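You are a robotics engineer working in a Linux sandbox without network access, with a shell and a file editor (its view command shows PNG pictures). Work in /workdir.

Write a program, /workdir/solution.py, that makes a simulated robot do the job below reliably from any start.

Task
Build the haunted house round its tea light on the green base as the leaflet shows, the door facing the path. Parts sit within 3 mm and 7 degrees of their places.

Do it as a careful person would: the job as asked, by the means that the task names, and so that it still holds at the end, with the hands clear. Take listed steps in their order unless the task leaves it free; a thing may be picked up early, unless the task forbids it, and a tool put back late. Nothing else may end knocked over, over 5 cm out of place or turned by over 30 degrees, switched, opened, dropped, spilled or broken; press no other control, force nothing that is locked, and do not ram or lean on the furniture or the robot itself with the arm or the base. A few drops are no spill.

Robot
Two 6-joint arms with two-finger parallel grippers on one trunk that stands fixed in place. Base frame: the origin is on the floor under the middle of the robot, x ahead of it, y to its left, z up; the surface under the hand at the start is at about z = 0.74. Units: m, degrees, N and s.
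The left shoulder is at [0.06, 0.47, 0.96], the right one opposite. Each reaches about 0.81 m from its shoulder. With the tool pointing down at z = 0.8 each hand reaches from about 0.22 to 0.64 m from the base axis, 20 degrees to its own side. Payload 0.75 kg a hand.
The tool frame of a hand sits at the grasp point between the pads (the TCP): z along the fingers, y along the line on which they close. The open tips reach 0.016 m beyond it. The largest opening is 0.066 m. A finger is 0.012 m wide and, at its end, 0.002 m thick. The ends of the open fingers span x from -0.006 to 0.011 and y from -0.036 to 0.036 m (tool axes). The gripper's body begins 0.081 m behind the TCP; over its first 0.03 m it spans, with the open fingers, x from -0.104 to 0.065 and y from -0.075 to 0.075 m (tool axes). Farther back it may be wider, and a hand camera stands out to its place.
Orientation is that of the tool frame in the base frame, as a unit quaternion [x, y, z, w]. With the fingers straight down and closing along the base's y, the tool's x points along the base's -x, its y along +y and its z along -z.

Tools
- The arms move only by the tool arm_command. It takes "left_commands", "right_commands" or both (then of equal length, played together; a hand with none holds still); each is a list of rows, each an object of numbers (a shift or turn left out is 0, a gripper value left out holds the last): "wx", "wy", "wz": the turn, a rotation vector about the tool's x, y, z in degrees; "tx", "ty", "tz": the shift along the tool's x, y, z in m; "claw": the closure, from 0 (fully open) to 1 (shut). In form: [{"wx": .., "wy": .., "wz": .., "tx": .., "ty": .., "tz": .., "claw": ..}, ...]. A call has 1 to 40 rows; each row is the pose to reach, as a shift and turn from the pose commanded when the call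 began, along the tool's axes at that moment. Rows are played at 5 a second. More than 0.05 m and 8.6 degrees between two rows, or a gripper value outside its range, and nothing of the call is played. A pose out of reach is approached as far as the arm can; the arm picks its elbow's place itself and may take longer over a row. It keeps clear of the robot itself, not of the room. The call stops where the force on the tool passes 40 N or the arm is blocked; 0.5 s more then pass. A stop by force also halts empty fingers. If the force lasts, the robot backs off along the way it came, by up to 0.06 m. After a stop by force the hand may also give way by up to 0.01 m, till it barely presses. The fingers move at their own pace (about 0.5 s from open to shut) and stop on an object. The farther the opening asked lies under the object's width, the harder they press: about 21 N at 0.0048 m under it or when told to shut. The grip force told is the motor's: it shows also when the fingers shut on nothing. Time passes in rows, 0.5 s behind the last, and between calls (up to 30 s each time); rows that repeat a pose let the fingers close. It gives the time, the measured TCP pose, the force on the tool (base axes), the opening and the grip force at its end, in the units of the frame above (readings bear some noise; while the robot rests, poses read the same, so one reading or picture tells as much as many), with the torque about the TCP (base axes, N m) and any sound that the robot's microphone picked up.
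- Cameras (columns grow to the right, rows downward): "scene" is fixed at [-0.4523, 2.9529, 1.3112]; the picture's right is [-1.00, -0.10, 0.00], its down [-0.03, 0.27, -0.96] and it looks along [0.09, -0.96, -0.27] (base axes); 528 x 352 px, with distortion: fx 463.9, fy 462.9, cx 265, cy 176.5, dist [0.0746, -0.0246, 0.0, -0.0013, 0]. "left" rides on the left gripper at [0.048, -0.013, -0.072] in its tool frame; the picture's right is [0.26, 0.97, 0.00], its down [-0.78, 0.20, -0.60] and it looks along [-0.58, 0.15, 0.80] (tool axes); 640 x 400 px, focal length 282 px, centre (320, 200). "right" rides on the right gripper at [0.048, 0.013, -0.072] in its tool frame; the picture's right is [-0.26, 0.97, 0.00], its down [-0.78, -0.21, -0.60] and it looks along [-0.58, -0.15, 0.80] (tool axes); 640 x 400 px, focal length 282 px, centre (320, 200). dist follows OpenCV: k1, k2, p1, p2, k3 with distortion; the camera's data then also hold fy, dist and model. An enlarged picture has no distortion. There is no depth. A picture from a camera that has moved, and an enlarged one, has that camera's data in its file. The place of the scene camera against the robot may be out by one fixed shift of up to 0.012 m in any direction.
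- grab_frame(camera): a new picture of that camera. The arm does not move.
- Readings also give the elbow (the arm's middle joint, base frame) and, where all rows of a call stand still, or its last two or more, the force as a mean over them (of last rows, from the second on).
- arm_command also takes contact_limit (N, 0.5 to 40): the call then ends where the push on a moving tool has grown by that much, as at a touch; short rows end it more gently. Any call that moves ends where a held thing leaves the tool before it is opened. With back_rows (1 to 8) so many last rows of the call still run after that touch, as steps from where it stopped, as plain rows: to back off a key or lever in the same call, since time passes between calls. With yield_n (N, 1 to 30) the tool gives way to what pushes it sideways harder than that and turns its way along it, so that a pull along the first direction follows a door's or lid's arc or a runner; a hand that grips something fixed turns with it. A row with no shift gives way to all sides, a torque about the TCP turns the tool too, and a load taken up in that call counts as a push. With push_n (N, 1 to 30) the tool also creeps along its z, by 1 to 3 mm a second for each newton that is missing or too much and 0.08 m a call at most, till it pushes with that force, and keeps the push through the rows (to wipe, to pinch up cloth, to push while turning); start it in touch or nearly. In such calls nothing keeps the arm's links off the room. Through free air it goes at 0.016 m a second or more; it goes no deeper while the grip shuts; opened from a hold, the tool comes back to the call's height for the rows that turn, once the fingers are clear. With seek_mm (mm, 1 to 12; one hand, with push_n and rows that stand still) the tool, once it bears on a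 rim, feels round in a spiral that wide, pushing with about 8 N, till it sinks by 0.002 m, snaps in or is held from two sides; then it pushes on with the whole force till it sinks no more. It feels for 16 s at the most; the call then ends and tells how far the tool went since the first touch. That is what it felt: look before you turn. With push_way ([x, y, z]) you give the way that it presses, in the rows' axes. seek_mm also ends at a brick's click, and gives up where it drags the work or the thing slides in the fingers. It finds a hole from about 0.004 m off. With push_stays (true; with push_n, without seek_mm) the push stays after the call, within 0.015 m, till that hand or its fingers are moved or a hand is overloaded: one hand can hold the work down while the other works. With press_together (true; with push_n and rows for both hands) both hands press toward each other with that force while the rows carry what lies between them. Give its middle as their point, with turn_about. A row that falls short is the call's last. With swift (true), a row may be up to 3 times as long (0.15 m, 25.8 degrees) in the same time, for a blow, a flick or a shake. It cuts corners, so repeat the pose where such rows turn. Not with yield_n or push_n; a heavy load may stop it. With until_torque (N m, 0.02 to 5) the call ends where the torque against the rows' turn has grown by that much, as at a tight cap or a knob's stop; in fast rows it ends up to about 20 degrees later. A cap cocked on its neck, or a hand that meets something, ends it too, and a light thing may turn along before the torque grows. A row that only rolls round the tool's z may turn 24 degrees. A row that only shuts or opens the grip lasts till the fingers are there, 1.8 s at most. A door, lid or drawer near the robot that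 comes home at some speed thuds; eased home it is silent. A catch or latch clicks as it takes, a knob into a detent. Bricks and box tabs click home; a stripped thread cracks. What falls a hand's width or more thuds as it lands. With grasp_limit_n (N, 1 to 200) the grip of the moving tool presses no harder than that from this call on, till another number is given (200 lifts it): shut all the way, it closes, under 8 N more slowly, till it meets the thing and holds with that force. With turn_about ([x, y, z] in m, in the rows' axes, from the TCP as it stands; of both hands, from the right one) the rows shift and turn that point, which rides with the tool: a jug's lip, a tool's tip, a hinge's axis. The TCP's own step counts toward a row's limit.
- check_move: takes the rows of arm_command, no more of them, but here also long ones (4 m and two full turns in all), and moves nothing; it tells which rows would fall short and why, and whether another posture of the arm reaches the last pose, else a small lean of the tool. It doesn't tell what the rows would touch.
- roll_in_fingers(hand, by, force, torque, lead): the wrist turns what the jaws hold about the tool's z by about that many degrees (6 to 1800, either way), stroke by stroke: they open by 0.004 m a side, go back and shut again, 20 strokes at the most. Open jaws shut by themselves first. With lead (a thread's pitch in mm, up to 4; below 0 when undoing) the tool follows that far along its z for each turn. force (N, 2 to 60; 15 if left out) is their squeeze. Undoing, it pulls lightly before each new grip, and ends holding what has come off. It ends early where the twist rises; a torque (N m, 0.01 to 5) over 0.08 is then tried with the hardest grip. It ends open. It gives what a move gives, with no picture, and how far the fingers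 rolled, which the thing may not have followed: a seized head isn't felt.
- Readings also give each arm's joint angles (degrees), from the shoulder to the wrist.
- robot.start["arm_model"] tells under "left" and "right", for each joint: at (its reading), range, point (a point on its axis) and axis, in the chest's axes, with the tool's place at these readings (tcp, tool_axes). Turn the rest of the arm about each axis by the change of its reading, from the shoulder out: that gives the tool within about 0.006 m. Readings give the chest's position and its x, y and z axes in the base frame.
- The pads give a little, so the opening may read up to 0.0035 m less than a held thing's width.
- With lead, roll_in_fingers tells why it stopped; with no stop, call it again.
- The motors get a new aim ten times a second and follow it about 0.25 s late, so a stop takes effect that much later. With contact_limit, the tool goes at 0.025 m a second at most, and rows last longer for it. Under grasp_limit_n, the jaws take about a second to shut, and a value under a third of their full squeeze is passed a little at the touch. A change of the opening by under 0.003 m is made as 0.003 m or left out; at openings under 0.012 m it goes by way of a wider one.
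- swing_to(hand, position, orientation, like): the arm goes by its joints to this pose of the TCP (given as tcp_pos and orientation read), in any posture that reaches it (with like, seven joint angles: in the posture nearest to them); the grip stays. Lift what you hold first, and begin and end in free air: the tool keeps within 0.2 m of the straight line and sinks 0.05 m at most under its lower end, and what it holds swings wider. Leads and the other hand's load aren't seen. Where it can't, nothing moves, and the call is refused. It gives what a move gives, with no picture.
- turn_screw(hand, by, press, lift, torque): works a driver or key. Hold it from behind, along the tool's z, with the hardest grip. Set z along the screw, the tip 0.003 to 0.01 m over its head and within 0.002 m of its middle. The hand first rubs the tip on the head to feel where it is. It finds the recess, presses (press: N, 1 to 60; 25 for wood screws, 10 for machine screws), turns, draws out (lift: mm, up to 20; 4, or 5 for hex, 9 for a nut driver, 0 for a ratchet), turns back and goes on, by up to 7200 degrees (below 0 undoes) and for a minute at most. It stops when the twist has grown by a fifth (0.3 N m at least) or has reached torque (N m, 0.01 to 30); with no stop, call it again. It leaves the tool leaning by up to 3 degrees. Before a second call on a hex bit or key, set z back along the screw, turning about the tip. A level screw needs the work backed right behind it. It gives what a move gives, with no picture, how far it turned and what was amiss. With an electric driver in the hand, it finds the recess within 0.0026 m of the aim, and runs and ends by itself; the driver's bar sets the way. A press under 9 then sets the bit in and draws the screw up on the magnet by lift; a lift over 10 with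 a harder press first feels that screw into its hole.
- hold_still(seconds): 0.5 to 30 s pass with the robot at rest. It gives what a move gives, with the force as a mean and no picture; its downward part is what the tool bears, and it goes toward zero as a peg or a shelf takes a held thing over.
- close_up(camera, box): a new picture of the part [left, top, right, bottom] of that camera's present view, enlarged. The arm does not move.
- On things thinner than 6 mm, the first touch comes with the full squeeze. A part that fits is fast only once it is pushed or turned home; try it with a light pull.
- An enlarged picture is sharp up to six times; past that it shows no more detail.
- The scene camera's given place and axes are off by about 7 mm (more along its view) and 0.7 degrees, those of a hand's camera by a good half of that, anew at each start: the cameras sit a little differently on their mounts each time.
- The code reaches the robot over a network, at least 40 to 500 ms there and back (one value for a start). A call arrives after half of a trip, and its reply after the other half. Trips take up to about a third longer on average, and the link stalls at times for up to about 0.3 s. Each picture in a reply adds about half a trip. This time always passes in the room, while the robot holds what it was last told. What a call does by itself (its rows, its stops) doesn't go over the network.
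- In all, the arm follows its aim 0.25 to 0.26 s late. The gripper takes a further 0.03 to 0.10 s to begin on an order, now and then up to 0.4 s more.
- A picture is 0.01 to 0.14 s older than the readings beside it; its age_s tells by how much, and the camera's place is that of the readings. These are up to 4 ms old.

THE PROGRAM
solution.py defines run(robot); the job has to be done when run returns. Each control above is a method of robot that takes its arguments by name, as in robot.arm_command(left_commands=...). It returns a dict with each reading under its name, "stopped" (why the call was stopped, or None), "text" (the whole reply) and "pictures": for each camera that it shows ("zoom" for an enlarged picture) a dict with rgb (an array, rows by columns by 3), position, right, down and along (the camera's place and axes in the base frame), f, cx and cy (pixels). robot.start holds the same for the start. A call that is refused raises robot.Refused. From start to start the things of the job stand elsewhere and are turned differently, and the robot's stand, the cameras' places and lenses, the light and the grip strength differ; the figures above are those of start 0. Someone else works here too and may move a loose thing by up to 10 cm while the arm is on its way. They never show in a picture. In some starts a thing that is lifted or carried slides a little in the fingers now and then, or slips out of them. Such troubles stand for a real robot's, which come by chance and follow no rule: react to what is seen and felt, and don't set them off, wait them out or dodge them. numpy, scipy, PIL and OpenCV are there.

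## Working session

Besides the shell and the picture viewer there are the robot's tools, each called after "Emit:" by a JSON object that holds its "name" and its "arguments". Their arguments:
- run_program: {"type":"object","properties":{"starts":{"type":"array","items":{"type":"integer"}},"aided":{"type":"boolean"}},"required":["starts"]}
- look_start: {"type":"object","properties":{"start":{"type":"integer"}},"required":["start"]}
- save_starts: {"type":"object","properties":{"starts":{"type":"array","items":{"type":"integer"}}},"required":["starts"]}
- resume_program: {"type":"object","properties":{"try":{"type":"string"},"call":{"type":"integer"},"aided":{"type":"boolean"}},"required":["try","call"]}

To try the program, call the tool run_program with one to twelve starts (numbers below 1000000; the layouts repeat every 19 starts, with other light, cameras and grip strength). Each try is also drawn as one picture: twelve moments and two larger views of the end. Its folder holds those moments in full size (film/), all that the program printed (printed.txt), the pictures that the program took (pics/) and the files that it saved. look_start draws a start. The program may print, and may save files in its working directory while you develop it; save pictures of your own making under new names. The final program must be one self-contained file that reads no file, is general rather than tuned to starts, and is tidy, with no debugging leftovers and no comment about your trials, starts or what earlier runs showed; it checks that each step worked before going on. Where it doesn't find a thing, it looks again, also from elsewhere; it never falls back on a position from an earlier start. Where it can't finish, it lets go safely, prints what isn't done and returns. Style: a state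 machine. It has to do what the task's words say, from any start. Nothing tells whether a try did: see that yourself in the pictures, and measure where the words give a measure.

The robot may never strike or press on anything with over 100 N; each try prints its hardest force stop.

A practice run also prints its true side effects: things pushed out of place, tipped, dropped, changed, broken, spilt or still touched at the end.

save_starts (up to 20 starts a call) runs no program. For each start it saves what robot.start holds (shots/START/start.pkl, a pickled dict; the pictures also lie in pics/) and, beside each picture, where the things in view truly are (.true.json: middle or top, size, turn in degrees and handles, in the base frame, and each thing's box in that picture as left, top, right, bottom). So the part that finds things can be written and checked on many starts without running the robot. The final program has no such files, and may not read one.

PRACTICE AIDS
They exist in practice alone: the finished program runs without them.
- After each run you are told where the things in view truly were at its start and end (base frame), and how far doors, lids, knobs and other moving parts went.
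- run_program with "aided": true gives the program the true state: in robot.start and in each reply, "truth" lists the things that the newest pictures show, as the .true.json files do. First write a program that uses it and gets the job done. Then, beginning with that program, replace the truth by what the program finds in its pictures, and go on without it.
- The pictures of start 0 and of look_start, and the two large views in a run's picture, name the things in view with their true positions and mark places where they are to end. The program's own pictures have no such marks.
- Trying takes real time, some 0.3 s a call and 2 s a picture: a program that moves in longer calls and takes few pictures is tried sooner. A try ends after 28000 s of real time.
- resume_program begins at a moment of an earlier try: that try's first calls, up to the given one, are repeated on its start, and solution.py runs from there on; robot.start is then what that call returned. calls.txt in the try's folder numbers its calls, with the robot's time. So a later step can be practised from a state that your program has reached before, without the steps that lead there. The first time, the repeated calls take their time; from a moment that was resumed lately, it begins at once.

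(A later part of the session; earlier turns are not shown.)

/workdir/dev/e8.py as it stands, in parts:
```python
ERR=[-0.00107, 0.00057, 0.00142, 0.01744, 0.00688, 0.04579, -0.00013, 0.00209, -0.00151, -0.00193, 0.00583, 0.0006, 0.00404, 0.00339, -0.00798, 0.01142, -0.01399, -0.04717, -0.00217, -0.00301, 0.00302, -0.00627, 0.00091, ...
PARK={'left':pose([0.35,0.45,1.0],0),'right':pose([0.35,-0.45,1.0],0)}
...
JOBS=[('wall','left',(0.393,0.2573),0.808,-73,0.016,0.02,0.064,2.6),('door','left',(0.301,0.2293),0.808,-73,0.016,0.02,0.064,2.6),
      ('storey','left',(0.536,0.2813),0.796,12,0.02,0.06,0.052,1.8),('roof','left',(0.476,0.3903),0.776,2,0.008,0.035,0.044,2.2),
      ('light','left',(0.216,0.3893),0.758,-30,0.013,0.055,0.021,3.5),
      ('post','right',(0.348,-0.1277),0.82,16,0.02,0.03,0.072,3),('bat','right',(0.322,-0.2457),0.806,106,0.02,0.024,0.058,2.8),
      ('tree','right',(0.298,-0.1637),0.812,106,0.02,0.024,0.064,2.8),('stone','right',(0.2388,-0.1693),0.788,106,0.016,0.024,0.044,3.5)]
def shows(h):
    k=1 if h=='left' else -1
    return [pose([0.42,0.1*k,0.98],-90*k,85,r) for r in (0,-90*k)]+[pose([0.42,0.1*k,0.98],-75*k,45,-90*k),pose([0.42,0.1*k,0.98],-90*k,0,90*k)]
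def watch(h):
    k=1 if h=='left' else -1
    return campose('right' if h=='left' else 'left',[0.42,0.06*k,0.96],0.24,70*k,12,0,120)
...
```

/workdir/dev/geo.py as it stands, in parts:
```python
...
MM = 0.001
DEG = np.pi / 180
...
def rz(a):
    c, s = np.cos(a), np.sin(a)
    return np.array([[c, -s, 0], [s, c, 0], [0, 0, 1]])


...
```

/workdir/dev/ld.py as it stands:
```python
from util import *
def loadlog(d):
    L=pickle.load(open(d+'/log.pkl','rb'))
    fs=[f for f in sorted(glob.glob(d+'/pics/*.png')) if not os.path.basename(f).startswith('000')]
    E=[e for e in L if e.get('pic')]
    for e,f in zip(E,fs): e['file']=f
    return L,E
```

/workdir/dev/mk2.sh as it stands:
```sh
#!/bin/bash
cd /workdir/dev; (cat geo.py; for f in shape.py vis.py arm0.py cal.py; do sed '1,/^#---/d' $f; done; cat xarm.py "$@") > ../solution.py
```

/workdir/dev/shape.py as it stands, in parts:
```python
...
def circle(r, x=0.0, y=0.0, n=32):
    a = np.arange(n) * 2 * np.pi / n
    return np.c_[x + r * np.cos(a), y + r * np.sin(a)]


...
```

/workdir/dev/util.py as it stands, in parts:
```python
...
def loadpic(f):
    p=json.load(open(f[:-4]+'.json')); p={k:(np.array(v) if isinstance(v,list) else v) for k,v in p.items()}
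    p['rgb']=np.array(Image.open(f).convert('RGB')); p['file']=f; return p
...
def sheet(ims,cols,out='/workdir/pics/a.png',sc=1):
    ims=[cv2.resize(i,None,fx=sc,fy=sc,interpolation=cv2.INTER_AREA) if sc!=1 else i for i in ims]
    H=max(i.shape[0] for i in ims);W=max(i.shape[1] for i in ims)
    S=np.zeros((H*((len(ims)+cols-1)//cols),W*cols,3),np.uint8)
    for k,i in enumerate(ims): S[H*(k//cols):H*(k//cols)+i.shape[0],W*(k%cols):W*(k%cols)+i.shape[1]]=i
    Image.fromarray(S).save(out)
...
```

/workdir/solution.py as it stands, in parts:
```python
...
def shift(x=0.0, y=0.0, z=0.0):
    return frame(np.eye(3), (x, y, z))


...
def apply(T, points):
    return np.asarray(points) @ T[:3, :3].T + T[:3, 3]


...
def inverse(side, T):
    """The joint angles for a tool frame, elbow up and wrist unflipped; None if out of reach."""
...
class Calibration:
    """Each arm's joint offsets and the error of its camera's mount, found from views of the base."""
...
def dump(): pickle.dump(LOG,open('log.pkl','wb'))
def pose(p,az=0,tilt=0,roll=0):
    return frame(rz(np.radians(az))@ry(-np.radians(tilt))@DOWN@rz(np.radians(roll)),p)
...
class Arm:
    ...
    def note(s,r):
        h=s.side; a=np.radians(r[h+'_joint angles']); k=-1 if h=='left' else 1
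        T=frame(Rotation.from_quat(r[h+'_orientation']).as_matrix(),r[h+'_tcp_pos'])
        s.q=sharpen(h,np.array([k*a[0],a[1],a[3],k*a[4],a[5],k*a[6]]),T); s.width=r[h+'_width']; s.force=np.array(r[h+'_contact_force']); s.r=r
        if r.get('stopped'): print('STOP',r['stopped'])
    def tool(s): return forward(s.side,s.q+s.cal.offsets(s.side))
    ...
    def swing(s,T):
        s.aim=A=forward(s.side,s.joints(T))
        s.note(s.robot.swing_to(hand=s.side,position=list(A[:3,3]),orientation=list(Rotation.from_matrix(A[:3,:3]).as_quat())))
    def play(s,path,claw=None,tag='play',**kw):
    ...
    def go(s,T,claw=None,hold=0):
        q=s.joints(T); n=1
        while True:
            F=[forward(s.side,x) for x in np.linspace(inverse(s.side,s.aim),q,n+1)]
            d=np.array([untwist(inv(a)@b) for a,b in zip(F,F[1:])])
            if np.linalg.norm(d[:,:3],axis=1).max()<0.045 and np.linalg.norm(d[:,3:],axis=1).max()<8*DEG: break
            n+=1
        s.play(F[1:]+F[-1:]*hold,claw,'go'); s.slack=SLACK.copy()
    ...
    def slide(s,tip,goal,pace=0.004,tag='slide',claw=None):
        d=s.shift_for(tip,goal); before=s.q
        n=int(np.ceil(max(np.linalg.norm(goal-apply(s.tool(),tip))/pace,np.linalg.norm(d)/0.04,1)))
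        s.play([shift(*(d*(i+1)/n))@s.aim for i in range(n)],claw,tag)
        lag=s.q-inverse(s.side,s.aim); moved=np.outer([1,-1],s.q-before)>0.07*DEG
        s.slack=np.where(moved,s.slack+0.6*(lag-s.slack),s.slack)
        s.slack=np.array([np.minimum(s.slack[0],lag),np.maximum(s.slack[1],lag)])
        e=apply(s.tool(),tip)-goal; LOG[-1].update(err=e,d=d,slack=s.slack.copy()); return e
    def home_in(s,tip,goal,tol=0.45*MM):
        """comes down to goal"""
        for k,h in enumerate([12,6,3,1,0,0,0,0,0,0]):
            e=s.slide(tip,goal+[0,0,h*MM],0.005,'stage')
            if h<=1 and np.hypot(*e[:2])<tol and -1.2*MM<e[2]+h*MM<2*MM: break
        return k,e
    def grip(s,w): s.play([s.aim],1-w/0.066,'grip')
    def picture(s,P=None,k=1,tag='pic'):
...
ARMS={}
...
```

Emit:
{"name": "run_program", "arguments": {"starts": [0,3]}}

```text
start 0: the program ran to its end; ended at 206 s after 178 calls; force stops 0; side effects: none; picture: runs/017_start0/film.png
truly, at the start (base frame, m): graveyard base middle [0.544, -0.031, 0.749], turned -17.0 degrees; battery tea light middle [0.339, 0.034, 0.758], turned -8.0 degrees; window wall middle [0.452, 0.202, 0.776], turned -103.0 degrees; window wall middle [0.421, 0.209, 0.776], turned -103.0 degrees; window wall middle [0.39, 0.216, 0.776], turned -103.0 degrees; door wall middle [0.359, 0.223, 0.776], turned -103.0 degrees; grooved corner post middle [0.506, -0.182, 0.782], turned -90.0 degrees; grooved corner post middle [0.506, -0.226, 0.782], turned -90.0 degrees; grooved corner post middle [0.506, -0.27, 0.782], turned -90.0 degrees; grooved corner post middle [0.506, -0.314, 0.782], turned -90.0 degrees; upper storey middle [0.563, 0.179, 0.768], turned -67.0 degrees; slate roof middle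 [0.36, 0.329, 0.758], turned -146.0 degrees; chimney middle [0.636, -0.189, 0.756], turned -147.0 degrees; chimney middle [0.309, -0.324, 0.756], turned 71.0 degrees; roof bat middle [0.448, -0.288, 0.775], turned -90.0 degrees; gravestone middle [0.39, -0.192, 0.766], turned -90.0 degrees
truly, at the end (base frame, m): graveyard base middle [0.544, -0.031, 0.749], turned -17.0 degrees; battery tea light middle [0.339, 0.034, 0.758], turned -8.0 degrees; window wall middle [0.452, 0.202, 0.776], turned -103.0 degrees; window wall middle [0.421, 0.209, 0.776], turned -103.0 degrees; window wall middle [0.39, 0.216, 0.776], turned -103.0 degrees; door wall middle [0.359, 0.223, 0.776], turned -103.0 degrees; grooved corner post middle [0.506, -0.182, 0.782], turned -90.0 degrees; grooved corner post middle [0.506, -0.226, 0.782], turned -90.0 degrees; grooved corner post middle [0.506, -0.27, 0.782], turned -90.0 degrees; upper storey middle [0.563, 0.179, 0.768], turned -67.0 degrees; slate roof middle [0.36, 0.329, 0.758], turned -146.0 degrees; roof bat middle [0.448, -0.288, 0.775], turned -90.0 degrees; gravestone middle [0.39, -0.192, 0.766], turned -90.0 degrees; dead tree middle [0.448, -0.202, 0.778], turned -90.0 degrees; earring box middle [0.387, -0.525, 0.748], turned -84.0 degrees; candle tin middle [0.492, -0.525, 0.748], turned -100.0 degrees

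start 3: the program ran to its end; ended at 236 s after 180 calls; force stops 0; side effects: none; picture: runs/017_start3/film.png
truly, at the start (base frame, m): graveyard base middle [0.329, 0.126, 0.749], turned 114.0 degrees; battery tea light middle [0.372, 0.426, 0.758], turned 29.0 degrees; window wall middle [0.385, 0.33, 0.776], turned -75.0 degrees; window wall middle [0.354, 0.322, 0.776], turned -75.0 degrees; window wall middle [0.323, 0.314, 0.776], turned -75.0 degrees; door wall middle [0.292, 0.305, 0.776], turned -75.0 degrees; grooved corner post middle [0.502, -0.065, 0.782], turned -95.0 degrees; grooved corner post middle [0.499, -0.109, 0.782], turned -95.0 degrees; grooved corner post middle [0.495, -0.153, 0.782], turned -95.0 degrees; grooved corner post middle [0.492, -0.196, 0.782], turned -95.0 degrees; upper storey middle [0.535, 0.275, 0.768], turned 171.0 degrees; slate roof middle [0.582, 0.422, 0.758], turned -11.0 degrees; chimney middle [0.286, -0.175, 0.756], turned -170.0 degrees; roof bat middle [0.436, -0.166, 0.775], turned -95.0 degrees; gravestone middle [0.386, -0.067, 0.766], turned -95.0 degrees; dead tree middle [0.443, -0.081, 0.778], turned -95.0 degrees
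truly, at the end (base frame, m): graveyard base middle [0.329, 0.126, 0.749], turned 114.0 degrees; battery tea light middle [0.372, 0.426, 0.758], turned 29.0 degrees; window wall middle [0.385, 0.33, 0.776], turned -75.0 degrees; window wall middle [0.354, 0.322, 0.776], turned -75.0 degrees; window wall middle [0.323, 0.314, 0.776], turned -75.0 degrees; door wall middle [0.292, 0.305, 0.776], turned -75.0 degrees; grooved corner post middle [0.502, -0.065, 0.782], turned -95.0 degrees; grooved corner post middle [0.499, -0.109, 0.782], turned -95.0 degrees; grooved corner post middle [0.495, -0.153, 0.782], turned -95.0 degrees; grooved corner post middle [0.492, -0.196, 0.782], turned -95.0 degrees; upper storey middle [0.535, 0.275, 0.768], turned 171.0 degrees; slate roof middle [0.582, 0.422, 0.758], turned -11.0 degrees; chimney middle [0.286, -0.175, 0.756], turned -170.0 degrees; roof bat middle [0.436, -0.166, 0.775], turned -95.0 degrees; gravestone middle [0.386, -0.067, 0.766], turned -95.0 degrees; dead tree middle [0.443, -0.081, 0.778], turned -95.0 degrees
```

```bash
cd /workdir/dev; cat > a11.py <<'E'
from ld import *
from arm0 import *
import sys
A=[];S=[]
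for run in sorted(glob.glob('../runs/%s_*'%sys.argv[1])):
    L=pickle.load(open(f'{run}/log.pkl','rb')); st=[]
    for e in L:
        R=rz(e['q'][0])
        if e['tag']=='stage': st.append(e['err']@R/MM)
        if e['tag']=='deep':
            A.append(np.r_[e['n'],e['e']@R/MM,e['e1']@R/MM,e['err']@R/MM,e['rot']@R/DEG,e['q'][2]/DEG]); S.append(st[:4]); st=[]
A=np.array(A); print(A[:,:].round(1)); print('mean',A.mean(0)); print('std',A.std(0)); print(np.mean(S,0),np.std(S,0))
E
python a11.py 017
```

```text
[[  6.    0.3   0.1  -0.2  -0.1   0.2  -0.6  -0.2   0.1   0.    0.1  -0.7   0.  118.7]
 [  6.   -0.1  -0.4  -0.6   0.5   0.7   0.3   1.8   0.2   1.2   0.1   0.1  -0.1 111.1]
 [  9.   -0.2  -0.4   0.2   1.1   0.9  -0.2  -0.1   1.1  -0.5  -0.   -0.5   0.1 114.2]
 [  7.    0.    0.1   0.4  -0.1   0.3   0.9   0.2  -1.3  -0.1   0.1  -0.8  -0.1 116.5]
 [  6.    0.1   0.4   0.4   0.4   0.4   1.2   0.4   1.1   1.8  -0.    0.1  -0.1  78.4]
 [  6.   -0.   -0.2  -0.5   1.1  -0.    0.5   1.1  -0.2  -0.9   0.   -0.6   0.1  87.9]
 [  6.   -0.2   0.    0.   -0.2   1.    0.2   0.2   0.2  -1.7  -0.1   0.5   0.   99.6]
 [  3.   -0.3  -0.3  -0.3  -0.8   0.5  -2.3   1.2   0.6   1.1  -0.    0.5  -0.1  64.6]
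 [  5.    0.3  -0.3   0.4   1.3  -0.3   2.8   0.7   0.6   0.1   0.2  -0.3   0.   60. ]
 [  9.   -0.6   0.3  -0.3   0.1  -0.6  -0.2   0.3   0.6   1.1  -0.2  -0.6  -0.2 131. ]
 [  9.    0.1  -1.1  -0.4  -1.5   0.4  -0.8   0.8  -0.4   3.7   0.1  -0.    0.1  69.5]
 [  5.   -0.   -0.4   0.8   1.5   0.4   2.   -1.1   1.   -2.8   0.1   0.1   0.1  57.5]
 [  7.   -0.3  -0.3   0.1  -2.1  -0.5  -1.8  -0.2  -0.7   0.3  -0.1  -0.2   0.1 106.2]
 [  3.    0.4  -0.1  -0.3  -0.6   0.4  -0.5  -0.7   0.6   0.9   0.   -0.4  -0.1 102.6]
 [  4.    0.1  -0.2  -0.4  -0.3  -0.2  -0.6   1.   -0.1   1.1  -0.1  -0.1  -0.3  54. ]
 [  3.   -0.4  -0.1  -0.6   1.9  -0.1   1.   -0.   -0.4  -0.7  -0.   -0.3   0.1  94.4]
 [  4.   -0.4   0.2  -0.7  -0.5   0.2  -0.9   0.2  -0.4  -0.6   0.   -0.5  -0.1  91.1]
 [  4.   -0.1  -0.2  -0.2   0.3  -0.5  -0.1   1.7  -0.7   0.8  -0.3  -0.5   0.1 116.5]
 [  6.   -0.3   0.2  -1.2   0.6  -0.    0.1   1.1  -0.2   0.6  -0.1   0.3   0.1  78.8]
 [  8.   -0.2   0.1   0.3  -0.3   0.4   0.3  -0.9  -0.9  -0.2   0.1   0.4  -0.  102.6]
 [  4.    0.2   0.1   0.7   1.    0.1   0.6  -1.3  -0.2  -2.2  -0.1  -0.6  -0.1 114.6]
 [  4.    0.1  -0.1   0.4   1.5  -0.5  -1.4  -0.7  -0.9  -1.7  -0.2   0.4  -0.2  68.3]
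 [  9.   -0.5   0.1  -0.5   0.7  -1.6   4.4   2.   -0.6   3.7   0.   -0.1  -0.   71.7]
 [  3.   -0.   -0.2  -0.1  -0.4  -0.1  -0.    0.1  -0.4  -0.3   0.   -0.5   0.  100.1]
 [  9.    0.9   0.4   0.2   1.1   0.5   0.8  -0.1  -0.8  -1.8   0.1  -0.2   0.   78. ]
 [  4.    0.1   0.    0.4  -0.9   0.3   0.3  -0.7   1.6  -0.    0.1  -0.5  -0.3 106.2]
 [  4.    0.4   0.    1.3   0.1  -0.5   0.3  -0.8   1.4  -1.1  -0.1  -0.4  -0.  100.5]
 [  4.    0.   -0.   -0.1  -0.6  -0.   -0.9   0.2  -0.2  -0.1   0.    0.2   0.   85.1]
 [  4.    0.   -0.4  -0.8   1.2   0.4   0.7  -1.2   0.4  -2.2   0.1   0.1   0.   72.3]
 [  9.    0.6  -0.7   1.7   2.2   0.8   2.6  -0.8   1.3  -2.3   0.1   0.1   0.1  62.7]
 [  5.   -0.3   0.3  -0.4   0.9   0.4   0.9   1.3  -0.6   1.3  -0.1  -0.4   0.1  90.2]
 [  5.    0.1  -0.    0.    1.3   0.8   0.6  -0.    0.2  -0.4   0.1  -0.1  -0.1  96.9]
 [  7.   -0.1   0.4   0.1   0.5  -0.9  -0.4   0.3   1.3   0.5  -0.2   0.7   0.2  87.2]
 [  4.   -0.1   0.2  -0.1  -0.1   0.7  -0.2  -0.6  -0.3  -1.2   0.1   0.4   0.  117.8]
 [  6.   -0.1  -0.1  -0.2   1.   -0.5   1.    1.8  -0.2   2.7   0.1  -0.3   0.1  78.5]
 [  9.    0.1  -0.   -0.6  -0.4   0.9  -0.1   0.6  -0.1   0.7  -0.1   0.   -0.   57.5]]
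mean [ 5.72 -0.01 -0.07 -0.02  0.32  0.12  0.3   0.21  0.08  0.03 -0.   -0.13 -0.01 90.08]
std [ 2.02  0.29  0.31  0.57  0.94  0.56  1.25  0.9   0.73  1.53  0.11  0.38  0.12 20.64]
[[ 0.33  0.03  1.07]
 [-0.03  0.06 -0.27]
 [-0.31  0.02 -0.54]
 [-0.39  0.1  -0.39]] [[0.92 0.71 1.39]
 [0.74 0.51 1.02]
 [0.65 0.57 0.89]
 [0.87 0.61 1.05]]
```

```bash
cd /workdir/dev; rm -f ../pics/a.png; cat > plot.py <<'E'
import numpy as np,cv2
from PIL import Image
COL=[(255,0,0),(0,150,0),(0,0,255),(200,0,200),(0,170,170),(255,140,0),(0,0,0),(120,120,120)]
def panels(P,cols,W=620,H=300,out='/workdir/pics/a.png',lines=True):
    S=np.full((H*((len(P)+cols-1)//cols),W*cols,3),255,np.uint8)
    for k,(name,series) in enumerate(P):
        x0,y0=W*(k%cols),H*(k//cols); X=np.concatenate([s[0] for s in series]);Y=np.concatenate([s[1] for s in series])
        f=lambda x,y:(int(x0+10+(x-X.min())/(np.ptp(X)+1e-9)*(W-20)),int(y0+H-10-(y-Y.min())/(np.ptp(Y)+1e-9)*(H-30)))
        cv2.rectangle(S,(x0,y0),(x0+W,y0+H),(0,0,0)); cv2.putText(S,f'{name} x {X.min():.2f}..{X.max():.2f} y {Y.min():.2f}..{Y.max():.2f}',(x0+4,y0+14),0,0.45,(0,0,0))
        for i,(x,y) in enumerate(series):
            p=[f(a,b) for a,b in zip(x,y)]
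            for a in p: cv2.circle(S,a,2,COL[i%8],-1)
            if lines:
                for a,b in zip(p,p[1:]): cv2.line(S,a,b,COL[i%8])
    Image.fromarray(S).save(out)
E
python - <<'E'
from ld import *
from plot import *
P=[]
for run in ('016_start3','016_start0'):
    L=pickle.load(open(f'../runs/{run}/log.pkl','rb')); D={}
    for b in L:
        if 'x' in b['tag']: D.setdefault(b['tag'],[]).append(np.degrees(np.r_[b['qaim'],b['q']-b['qaim']]))
    for j in ((1,2,4) if run.endswith('3') else range(6)):
        P.append((f'{run} j{j}',[(np.array(A)[:,1 if run.endswith('3') else j],np.array(A)[:,6+j]) for A in D.values()]))
panels(P,3)
E
```

```text
(no output)
```

View /workdir/pics/a.png

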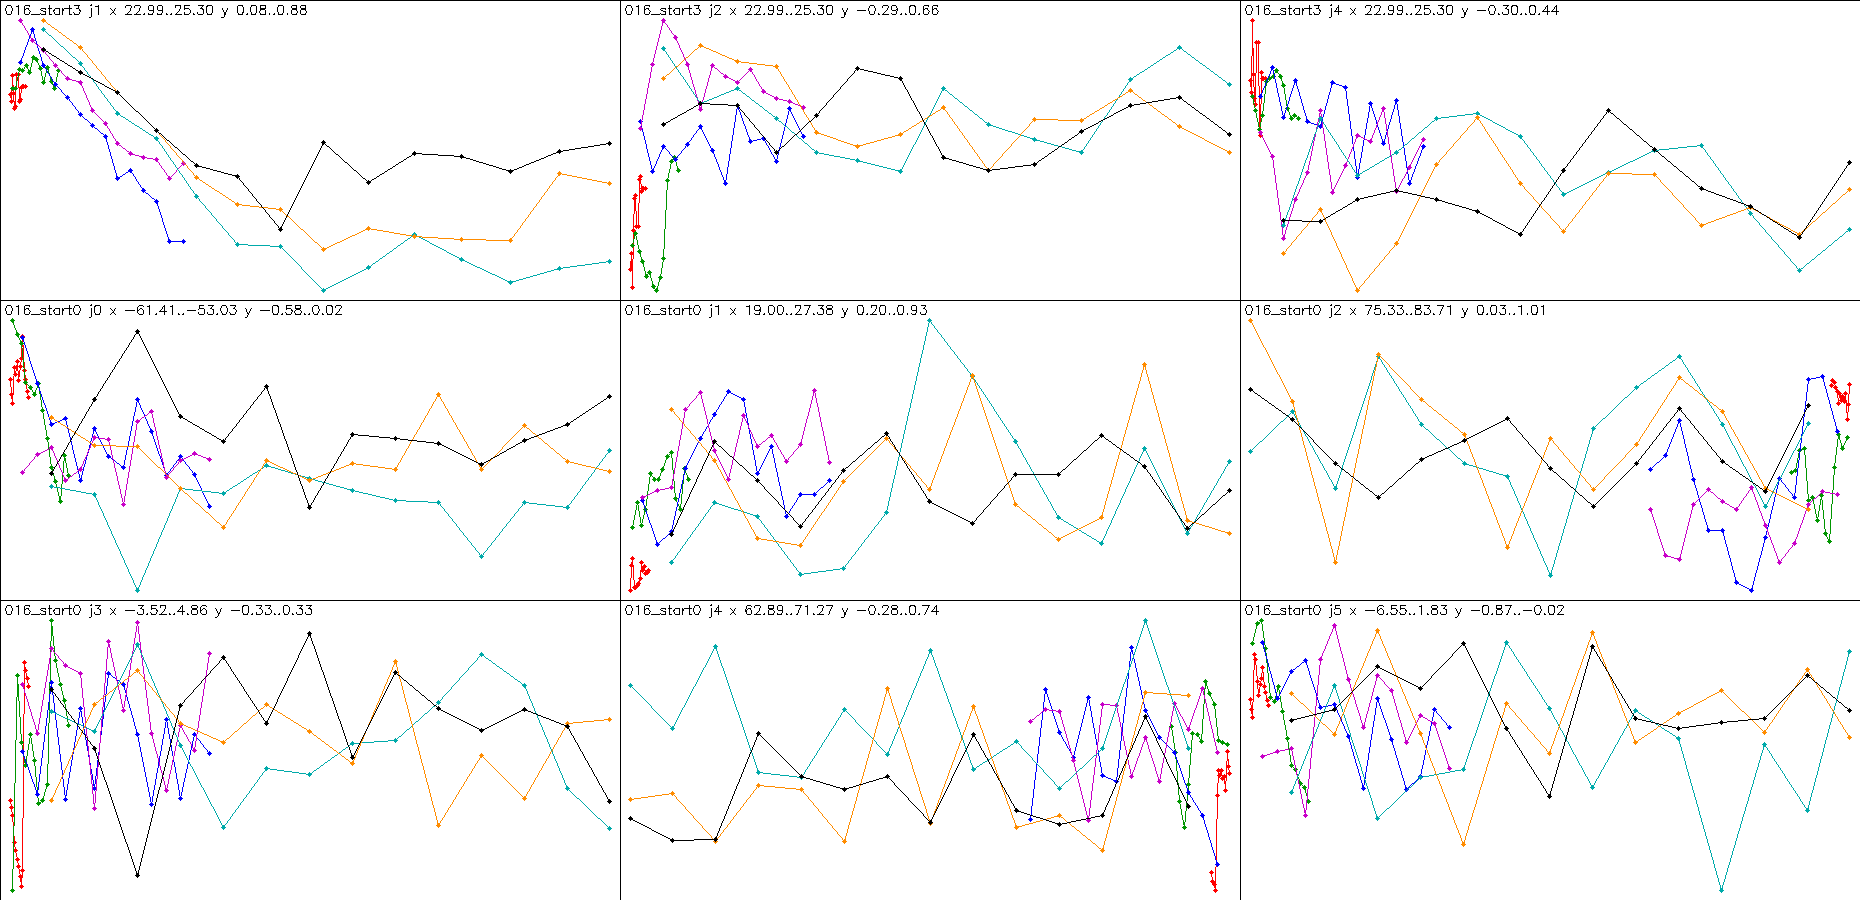

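```bash
cd /workdir/dev; rm -f ../pics/a.png; python - <<'E'
from ld import *
from plot import *
SLACK=np.array([[-0.16,0.35,-0.05,-0.12,-0.2,-0.15],[0.16,2.2,0.6,0.12,0.26,0.15]])
R=[]
for run in sorted(glob.glob('../runs/017_*')):
    L=pickle.load(open(f'{run}/log.pkl','rb'))
    for z,a,b in zip(L,L[1:],L[2:]):
        if b['tag']=='go' or a['tag']=='go': continue
        sl=np.degrees(a['slack']); q0,q1,c=np.degrees([a['q'],b['q'],b['qaim']])
        R.append([np.clip(q0,c+sl[0],c+sl[1])-q0,q1-q0,np.degrees(a['q']-z['q']),q0-c,q1-c,np.degrees(b['qaim']-a['qaim'])])
R=np.array(R); P=[]
for j in (0,1,2,4):
    pred,act,prev,push,lag,dc=R[:,:,j].T
    same=(pred*prev>0)&(np.abs(prev)>0.07); idle=pred==0; rev=~same&~idle
    print(j,[(n,m.sum(),np.std((act-pred)[m]).round(3),np.mean(((act-pred)*np.sign(pred))[m]).round(3)) for n,m in (('same',same),('idle',idle),('rev',rev))])
    m=np.abs(pred)<0.8
    P.append((f'j{j} act vs pred',[(pred[k&m],act[k&m]) for k in (same,idle,rev)]))
    m=np.abs(act)<1.2
    P.append((f'j{j} lag vs act',[(act[k&m],lag[k&m]) for k in (same,idle,rev)]))
panels(P,4,W=470,H=420,lines=False)
E
```

```text
0 [('same', np.int64(19), np.float64(0.076), np.float64(0.048)), ('idle', np.int64(64), np.float64(0.06), np.float64(0.0)), ('rev', np.int64(195), np.float64(0.079), np.float64(0.002))]
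1 [('same', np.int64(137), np.float64(0.124), np.float64(0.021)), ('idle', np.int64(80), np.float64(0.056), np.float64(0.0)), ('rev', np.int64(61), np.float64(0.157), np.float64(-0.02))]
2 [('same', np.int64(124), np.float64(0.209), np.float64(0.042)), ('idle', np.int64(53), np.float64(0.113), np.float64(0.0)), ('rev', np.int64(101), np.float64(0.239), np.float64(-0.095))]
4 [('same', np.int64(160), np.float64(0.157), np.float64(0.041)), ('idle', np.int64(38), np.float64(0.109), np.float64(0.0)), ('rev', np.int64(80), np.float64(0.206), np.float64(-0.03))]
```

View /workdir/pics/a.png

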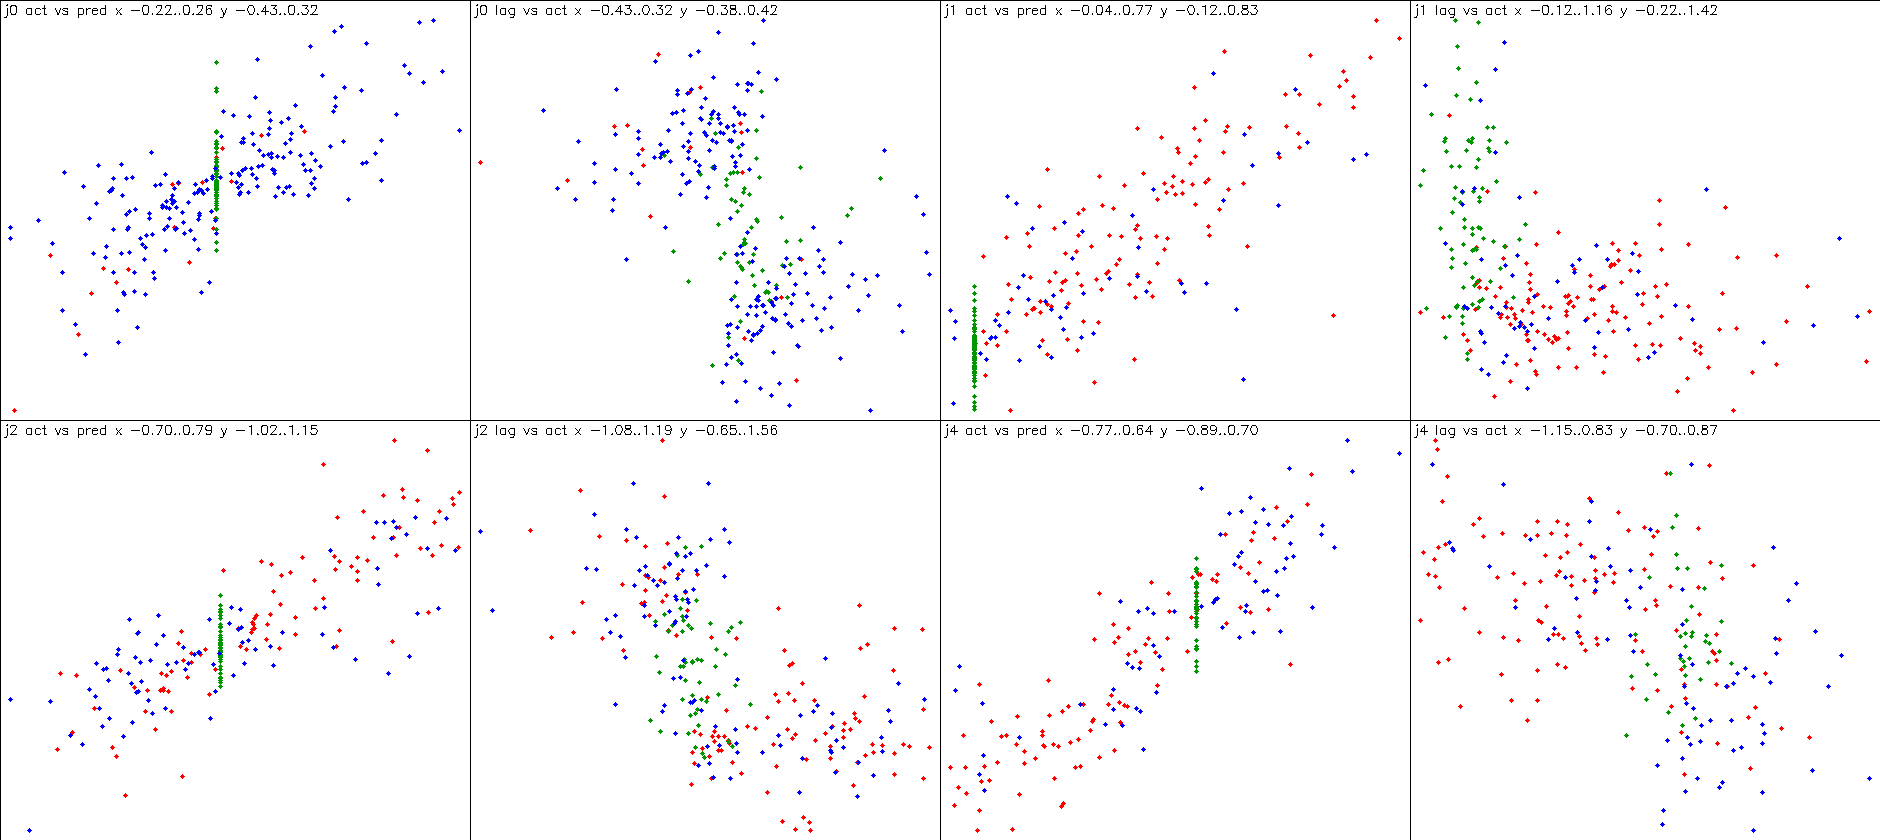

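```bash
cd /workdir/dev; python - <<'E'
s=open('e8.py').read()
a=s.index('JOBS=['); b=s.index('def shows')
s=s[:a]+"""JOBS=[('door','left',(0.301,0.228),0.808,-73,0.022,0.02,0.058,2.8),('light','left',(0.216,0.388),0.758,-30,0.013,0.055,0.021,4.5),
      ('stone','right',(0.2388,-0.170),0.788,106,0.02,0.024,0.04,4.5),('tree','right',(0.298,-0.165),0.812,106,0.036,0.024,0.048,3.3),
      ('bat','right',(0.322,-0.247),0.806,106,0.028,0.024,0.05,3.3),('post','right',(0.348,-0.129),0.82,16,0.03,0.03,0.062,3.3)]
"""+s[b:s.index('def run')]+"""
def insert(a,tip,goal,rim,name):
    n,e=a.home_in(tip,goal+[0,0,rim+0.0015]); print(name,'hover',n,(e/MM).round(1))
    a.play([shift(z=-0.002*(i+1))@a.aim for i in range(2)],None,'entry')
    for k in range(8):
        e=apply(a.tool(),tip)-goal; print('  ',(e/MM).round(1),a.force)
        if e[2]<rim-0.002: break
        a.slide(tip,goal+[0,0,e[2]-0.0012],tag='feel')
    a.slide(tip,goal-[0,0,0.002],0.003,'deep'); e=apply(a.tool(),tip)-goal; print('  end',(e/MM).round(1),a.force)
def run(robot):
    cal=Calibration(); cal.errors=np.array(ERR)
    for h in PARK: ARMS[h]=Arm(robot,h,cal); ARMS[h].swing(PARK[h])
    last=None; O=np.zeros(3)
    for name,h,xy,top,az,depth,opening,length,k in JOBS:
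        a=ARMS[h]; b=ARMS['right' if h=='left' else 'left']
        if h!=last: a.go(PARK[h]); b.go(PARK[b.side],0)
        last=h
        G=pose([*xy,top-depth+0.0164],az,-25 if name=='light' else 0); up=lambda z:shift(z=z)@G
        if name=='light': G=pose([xy[0]+0.003,xy[1]-0.002,0.762],150,25)
        a.go(up(0.13),1-opening/0.066); a.go(up(depth+0.04))
        n,e=a.home_in(O,up(depth+0.004)[:3,3],0.8*MM)
        a.picture(G[:3,3]-[0,0,0.03],2,name+' before')
        n,e=a.home_in(O,G[:3,3],0.7*MM); print(name,'down',n,(e/MM).round(1))
        a.grip(0); G2=a.tool(); print(name,'width',a.width,((G2[:3,3]-G[:3,3])/MM).round(1))
        a.slide(O,up(0.016)[:3,3]); a.slide(O,up(0.13)[:3,3],0.02); print(name,'width',a.width)
        a.picture(apply(a.tool(),[0,0,length/2]),2,name+' held')
        a.go(pose([0.42,0.15 if h=='left' else -0.15,0.98],-45 if h=='left' else 45))
        b.go(watch(h))
        for S in shows(h):
            a.go(S,hold=1); b.note(a.r); b.picture(apply(a.tool(),[0,0,length*0.6]),k,name+' shown')
        b.go(PARK[b.side])
        a.go(up(0.13)); a.go(up(0.05))
        tip=np.array([0,0,length]); goal=apply(G2,tip)
        insert(a,tip,goal,0.01 if name!='light' else 0.003,name)
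        a.picture(apply(a.tool(),[0,0,length/2]),2,name+' back')
        a.grip(opening); a.slide(O,up(0.04)[:3,3]); a.slide(O,up(0.13)[:3,3],0.02)
        dump()
"""
open('e8.py','w').write(s)
E
./mk2.sh e8.py; cd ..; python - <<'E'
from solution import *
G=pose([0.219,0.386,0.762],150,25); print(np.degrees(inverse('left',G)),np.degrees(inverse('left',shift(z=.13)@G)))
G=pose([0.219,0.386,0.762],-30,-20); print(np.degrees(inverse('left',G)),np.degrees(inverse('left',shift(z=.13)@G)),G[:3,2])
E
```

```text
[ -28.53576073   19.46508564  139.39348562    0.85820555   46.13747365
 -179.2675968 ] [ -28.53576073   -5.05375034  134.5649299     0.63916758   75.4825193
 -178.83312676]
[-28.4406721   16.53946074 142.82680854   0.8189484   40.62980371
   0.84378658] [-28.4406721   -8.86328913 137.10710147   0.56150803  71.7501865
   1.28948391] [-0.29619813  0.17101007 -0.93969262]
```

```bash
cd /workdir/dev; sed -i 's/G=pose(\[xy\[0\]+0.003,xy\[1\]-0.002,0.762\],150,25)/G=pose([xy[0]+0.003,xy[1]-0.002,0.762],-30,-20)/' e8.py; ./mk2.sh e8.py
```

```text
(no output)
```

Emit:
{"name": "run_program", "arguments": {"starts": [9]}}

```text
start 9: the program ran to its end; ended at 463 s after 318 calls; force stops 0; side effects: none; picture: runs/018_start9/film.png
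truly, at the start (base frame, m): graveyard base middle [0.306, 0.062, 0.749], turned -9.0 degrees; window wall middle [0.393, 0.256, 0.776], turned -73.0 degrees; window wall middle [0.362, 0.247, 0.776], turned -73.0 degrees; window wall middle [0.332, 0.238, 0.776], turned -73.0 degrees; door wall middle [0.301, 0.228, 0.776], turned -73.0 degrees; grooved corner post middle [0.348, -0.129, 0.782], turned -74.0 degrees; grooved corner post middle [0.36, -0.171, 0.782], turned -74.0 degrees; grooved corner post middle [0.372, -0.213, 0.782], turned -74.0 degrees; grooved corner post middle [0.384, -0.256, 0.782], turned -74.0 degrees; upper storey middle [0.536, 0.28, 0.768], turned -168.0 degrees; slate roof middle [0.476, 0.389, 0.758], turned 2.0 degrees; chimney middle [0.445, 0.025, 0.756], turned -144.0 degrees; roof bat middle [0.322, -0.247, 0.775], turned -74.0 degrees; dead tree middle [0.298, -0.165, 0.778], turned -74.0 degrees; post holder middle [0.31, -0.208, 0.747], turned -74.0 degrees; wall holder middle [0.347, 0.242, 0.747], turned -73.0 degrees
truly, at the end (base frame, m): graveyard base middle [0.306, 0.062, 0.749], turned -9.0 degrees; window wall middle [0.391, 0.259, 0.776], turned -74.0 degrees; window wall middle [0.36, 0.25, 0.776], turned -74.0 degrees; window wall middle [0.329, 0.241, 0.776], turned -74.0 degrees; door wall middle [0.273, 0.218, 0.753], turned -74.0 degrees; grooved corner post middle [0.341, -0.133, 0.782], turned -73.0 degrees; grooved corner post middle [0.354, -0.175, 0.782], turned -73.0 degrees; grooved corner post middle [0.367, -0.217, 0.782], turned -73.0 degrees; grooved corner post middle [0.38, -0.259, 0.782], turned -73.0 degrees; upper storey middle [0.536, 0.28, 0.768], turned -168.0 degrees; slate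 roof middle [0.476, 0.389, 0.758], turned 2.0 degrees; chimney middle [0.445, 0.025, 0.756], turned -144.0 degrees; chimney middle [0.309, -0.072, 0.756], turned 13.0 degrees; roof bat middle [0.317, -0.251, 0.775], turned -73.0 degrees; dead tree middle [0.291, -0.17, 0.778], turned -73.0 degrees; post holder middle [0.305, -0.213, 0.747], turned -73.0 degrees
door down 9 [ 0.7 -0.2  0.6]
door width 0.0039 [ 0.4 -0.1  0.4]
door width 0.0039
door hover 3 [-0.4  0.1 -0.4]
   [-0.6 -0.5 10.2] [-2.4  3.3  4. ]
   [ 0.5 -1.4 10.1] [ 0.7 -1.2  9.6]
   [ 0.7 -1.6 10. ] [-0.1  0.4 16.3]
   [ 1.2 -1.8  9.9] [-0.9 -2.  18.1]
   [ 1.7 -1.5 10.2] [-3.8  1.   5.2]
   [ 2.1  0.2 10.2] [-1.9 -0.2  2.9]
   [2.  0.3 9.9] [ 1.3 -0.9 16.9]
   [ 1.9 -0.2  9.7] [ 3.3  0.  19.3]
  end [ 2.8 -2.8  8.6] [-2.3  6.1 31.1]
light down 4 [0.4 0.3 0.3]
light width 0.035 [0.9 0.3 0.2]
light width 0.035
light hover 4 [ 0.4 -0.2  0.3]
   [-1.  -0.3  2.3] [-2.1  0.8  1.9]
   [-0.4 -0.6  1.3] [-1.9  2.   2.2]
   [-0.  -0.3  0.3] [-2.4  1.2  2.2]
  end [ 0.4 -0.2 -0.2] [-6.5  2.2 21.2]
stone down 9 [ 0.5 -0.1 -0.5]
stone width 0.007 [ 1.4  0.4 -0.1]
stone width 0.0067
stone hover 8 [-0.1  0.3  0.5]
   [-0.1  0.3 12. ] [-0.2 -1.2  0.6]
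   [ 0.5  0.8 11.4] [0.3 0.2 0.8]
   [ 0.4  0.6 10.1] [-0.1  2.   1.2]
   [-0.1  0.1  8.6] [1.2 1.  1. ]
   [-0.1  0.   7.3] [0.2 0.7 1.6]
  end [1.7 1.2 3.1] [ -6.4 -11.2  24.7]
tree down 9 [-0.6  0.4 -0.5]
tree width 0.0073 [ 0.3  0.7 -0.8]
tree width 0.0073
tree hover 9 [ 0.7 -0.3  0. ]
   [ 1.3 -0.8 10.2] [-1.7 -1.8  2.4]
   [ 1.6 -0.7 10.1] [-2.5 -2.7  4.4]
   [ 1.5  0.3 10.2] [3.1 1.6 5. ]
   [ 1.3  0.6 10.1] [ 3.4  0.4 12.8]
   [ 0.9  0.3 10. ] [ 3.6 -1.3 13.3]
   [ 0.6  0.2 10. ] [ 4.5 -2.4 16. ]
   [0.1 0.5 9.9] [ 2.5 -2.8 18.1]
   [-0.2  0.7  9.8] [ 2.6 -0.2 12.9]
  end [1.9 1.7 2.6] [-1.4 -1.6 15.6]
bat down 3 [-0.1 -0.5 -0.1]
bat width 0.0076 [-0.1 -0.6  0.5]
bat width 0.0076
bat hover 3 [-0.2  0.2  0.1]
   [ 0.2  0.2 10. ] [-0.1 -0.9  8.9]
   [0.4 0.3 9.9] [ 0.2  0.5 16.2]
   [0.5 0.5 9.8] [-0.5 -0.2 17.2]
   [ 1.2  0.7 10. ] [ 0.5 -1.1 20.1]
   [1.5 0.8 9.9] [ 0.  -2.5 20.7]
   [1.6 0.9 9.9] [ 0.9 -2.2 21.9]
   [ 1.4  0.8 10. ] [ 2.7 -0.1 20.6]
   [1.  1.  9.8] [ 2.2 -0.7 21. ]
  end [2.1 2.3 5.4] [-3.1 -2.  30. ]
post down 4 [-0.1 -0.2  0.4]
post width 0.0154 [-0.2 -0.2  0.2]
post width 0.0151
post hover 9 [ 0.9 -0.6 -0.2]
   [ 1.7 -1.1 10.7] [-1.3 -1.3  3.3]
   [ 1.9 -1.  10.6] [2.1 0.4 6.9]
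   [ 1.9 -0.8 10.7] [4.1 0.5 9.9]
   [ 1.7 -0.6 10.7] [ 4.  -1.  10.4]
   [ 1.3 -0.3 10.7] [ 3.4 -1.2 11.8]
   [ 1.   0.4 10.7] [ 2.6 -3.1 10. ]
   [ 0.9  0.6 10.7] [ 3.2 -1.4 10.8]
   [ 1.   1.  10.7] [ 3.5 -1.8 15.2]
  end [ 2.8  3.4 10. ] [ 0.4 -9.3 19.9]
```

```bash
cd /workdir/dev; rm -f ../pics/[abc].png; python - <<'E'
from ld import *
L,E=loadlog('../runs/018_start9')
def S(names,idx,out,cols=3):
    ims=[]
    for n in names:
        X=[e for e in E if e['tag'].startswith(n)]
        ims+=[loadpic(X[i]['file'])['rgb'][::-1,::-1] for i in idx]
    sheet(ims,cols,out)
S(['stone','tree','bat','post'],[2,4,5],'../pics/a.png')
S(['door','light'],[1,4,5],'../pics/b.png')
S(['door','stone','tree','bat','post','light'],[6],'../pics/c.png')
E
```

```text
(no output)
```

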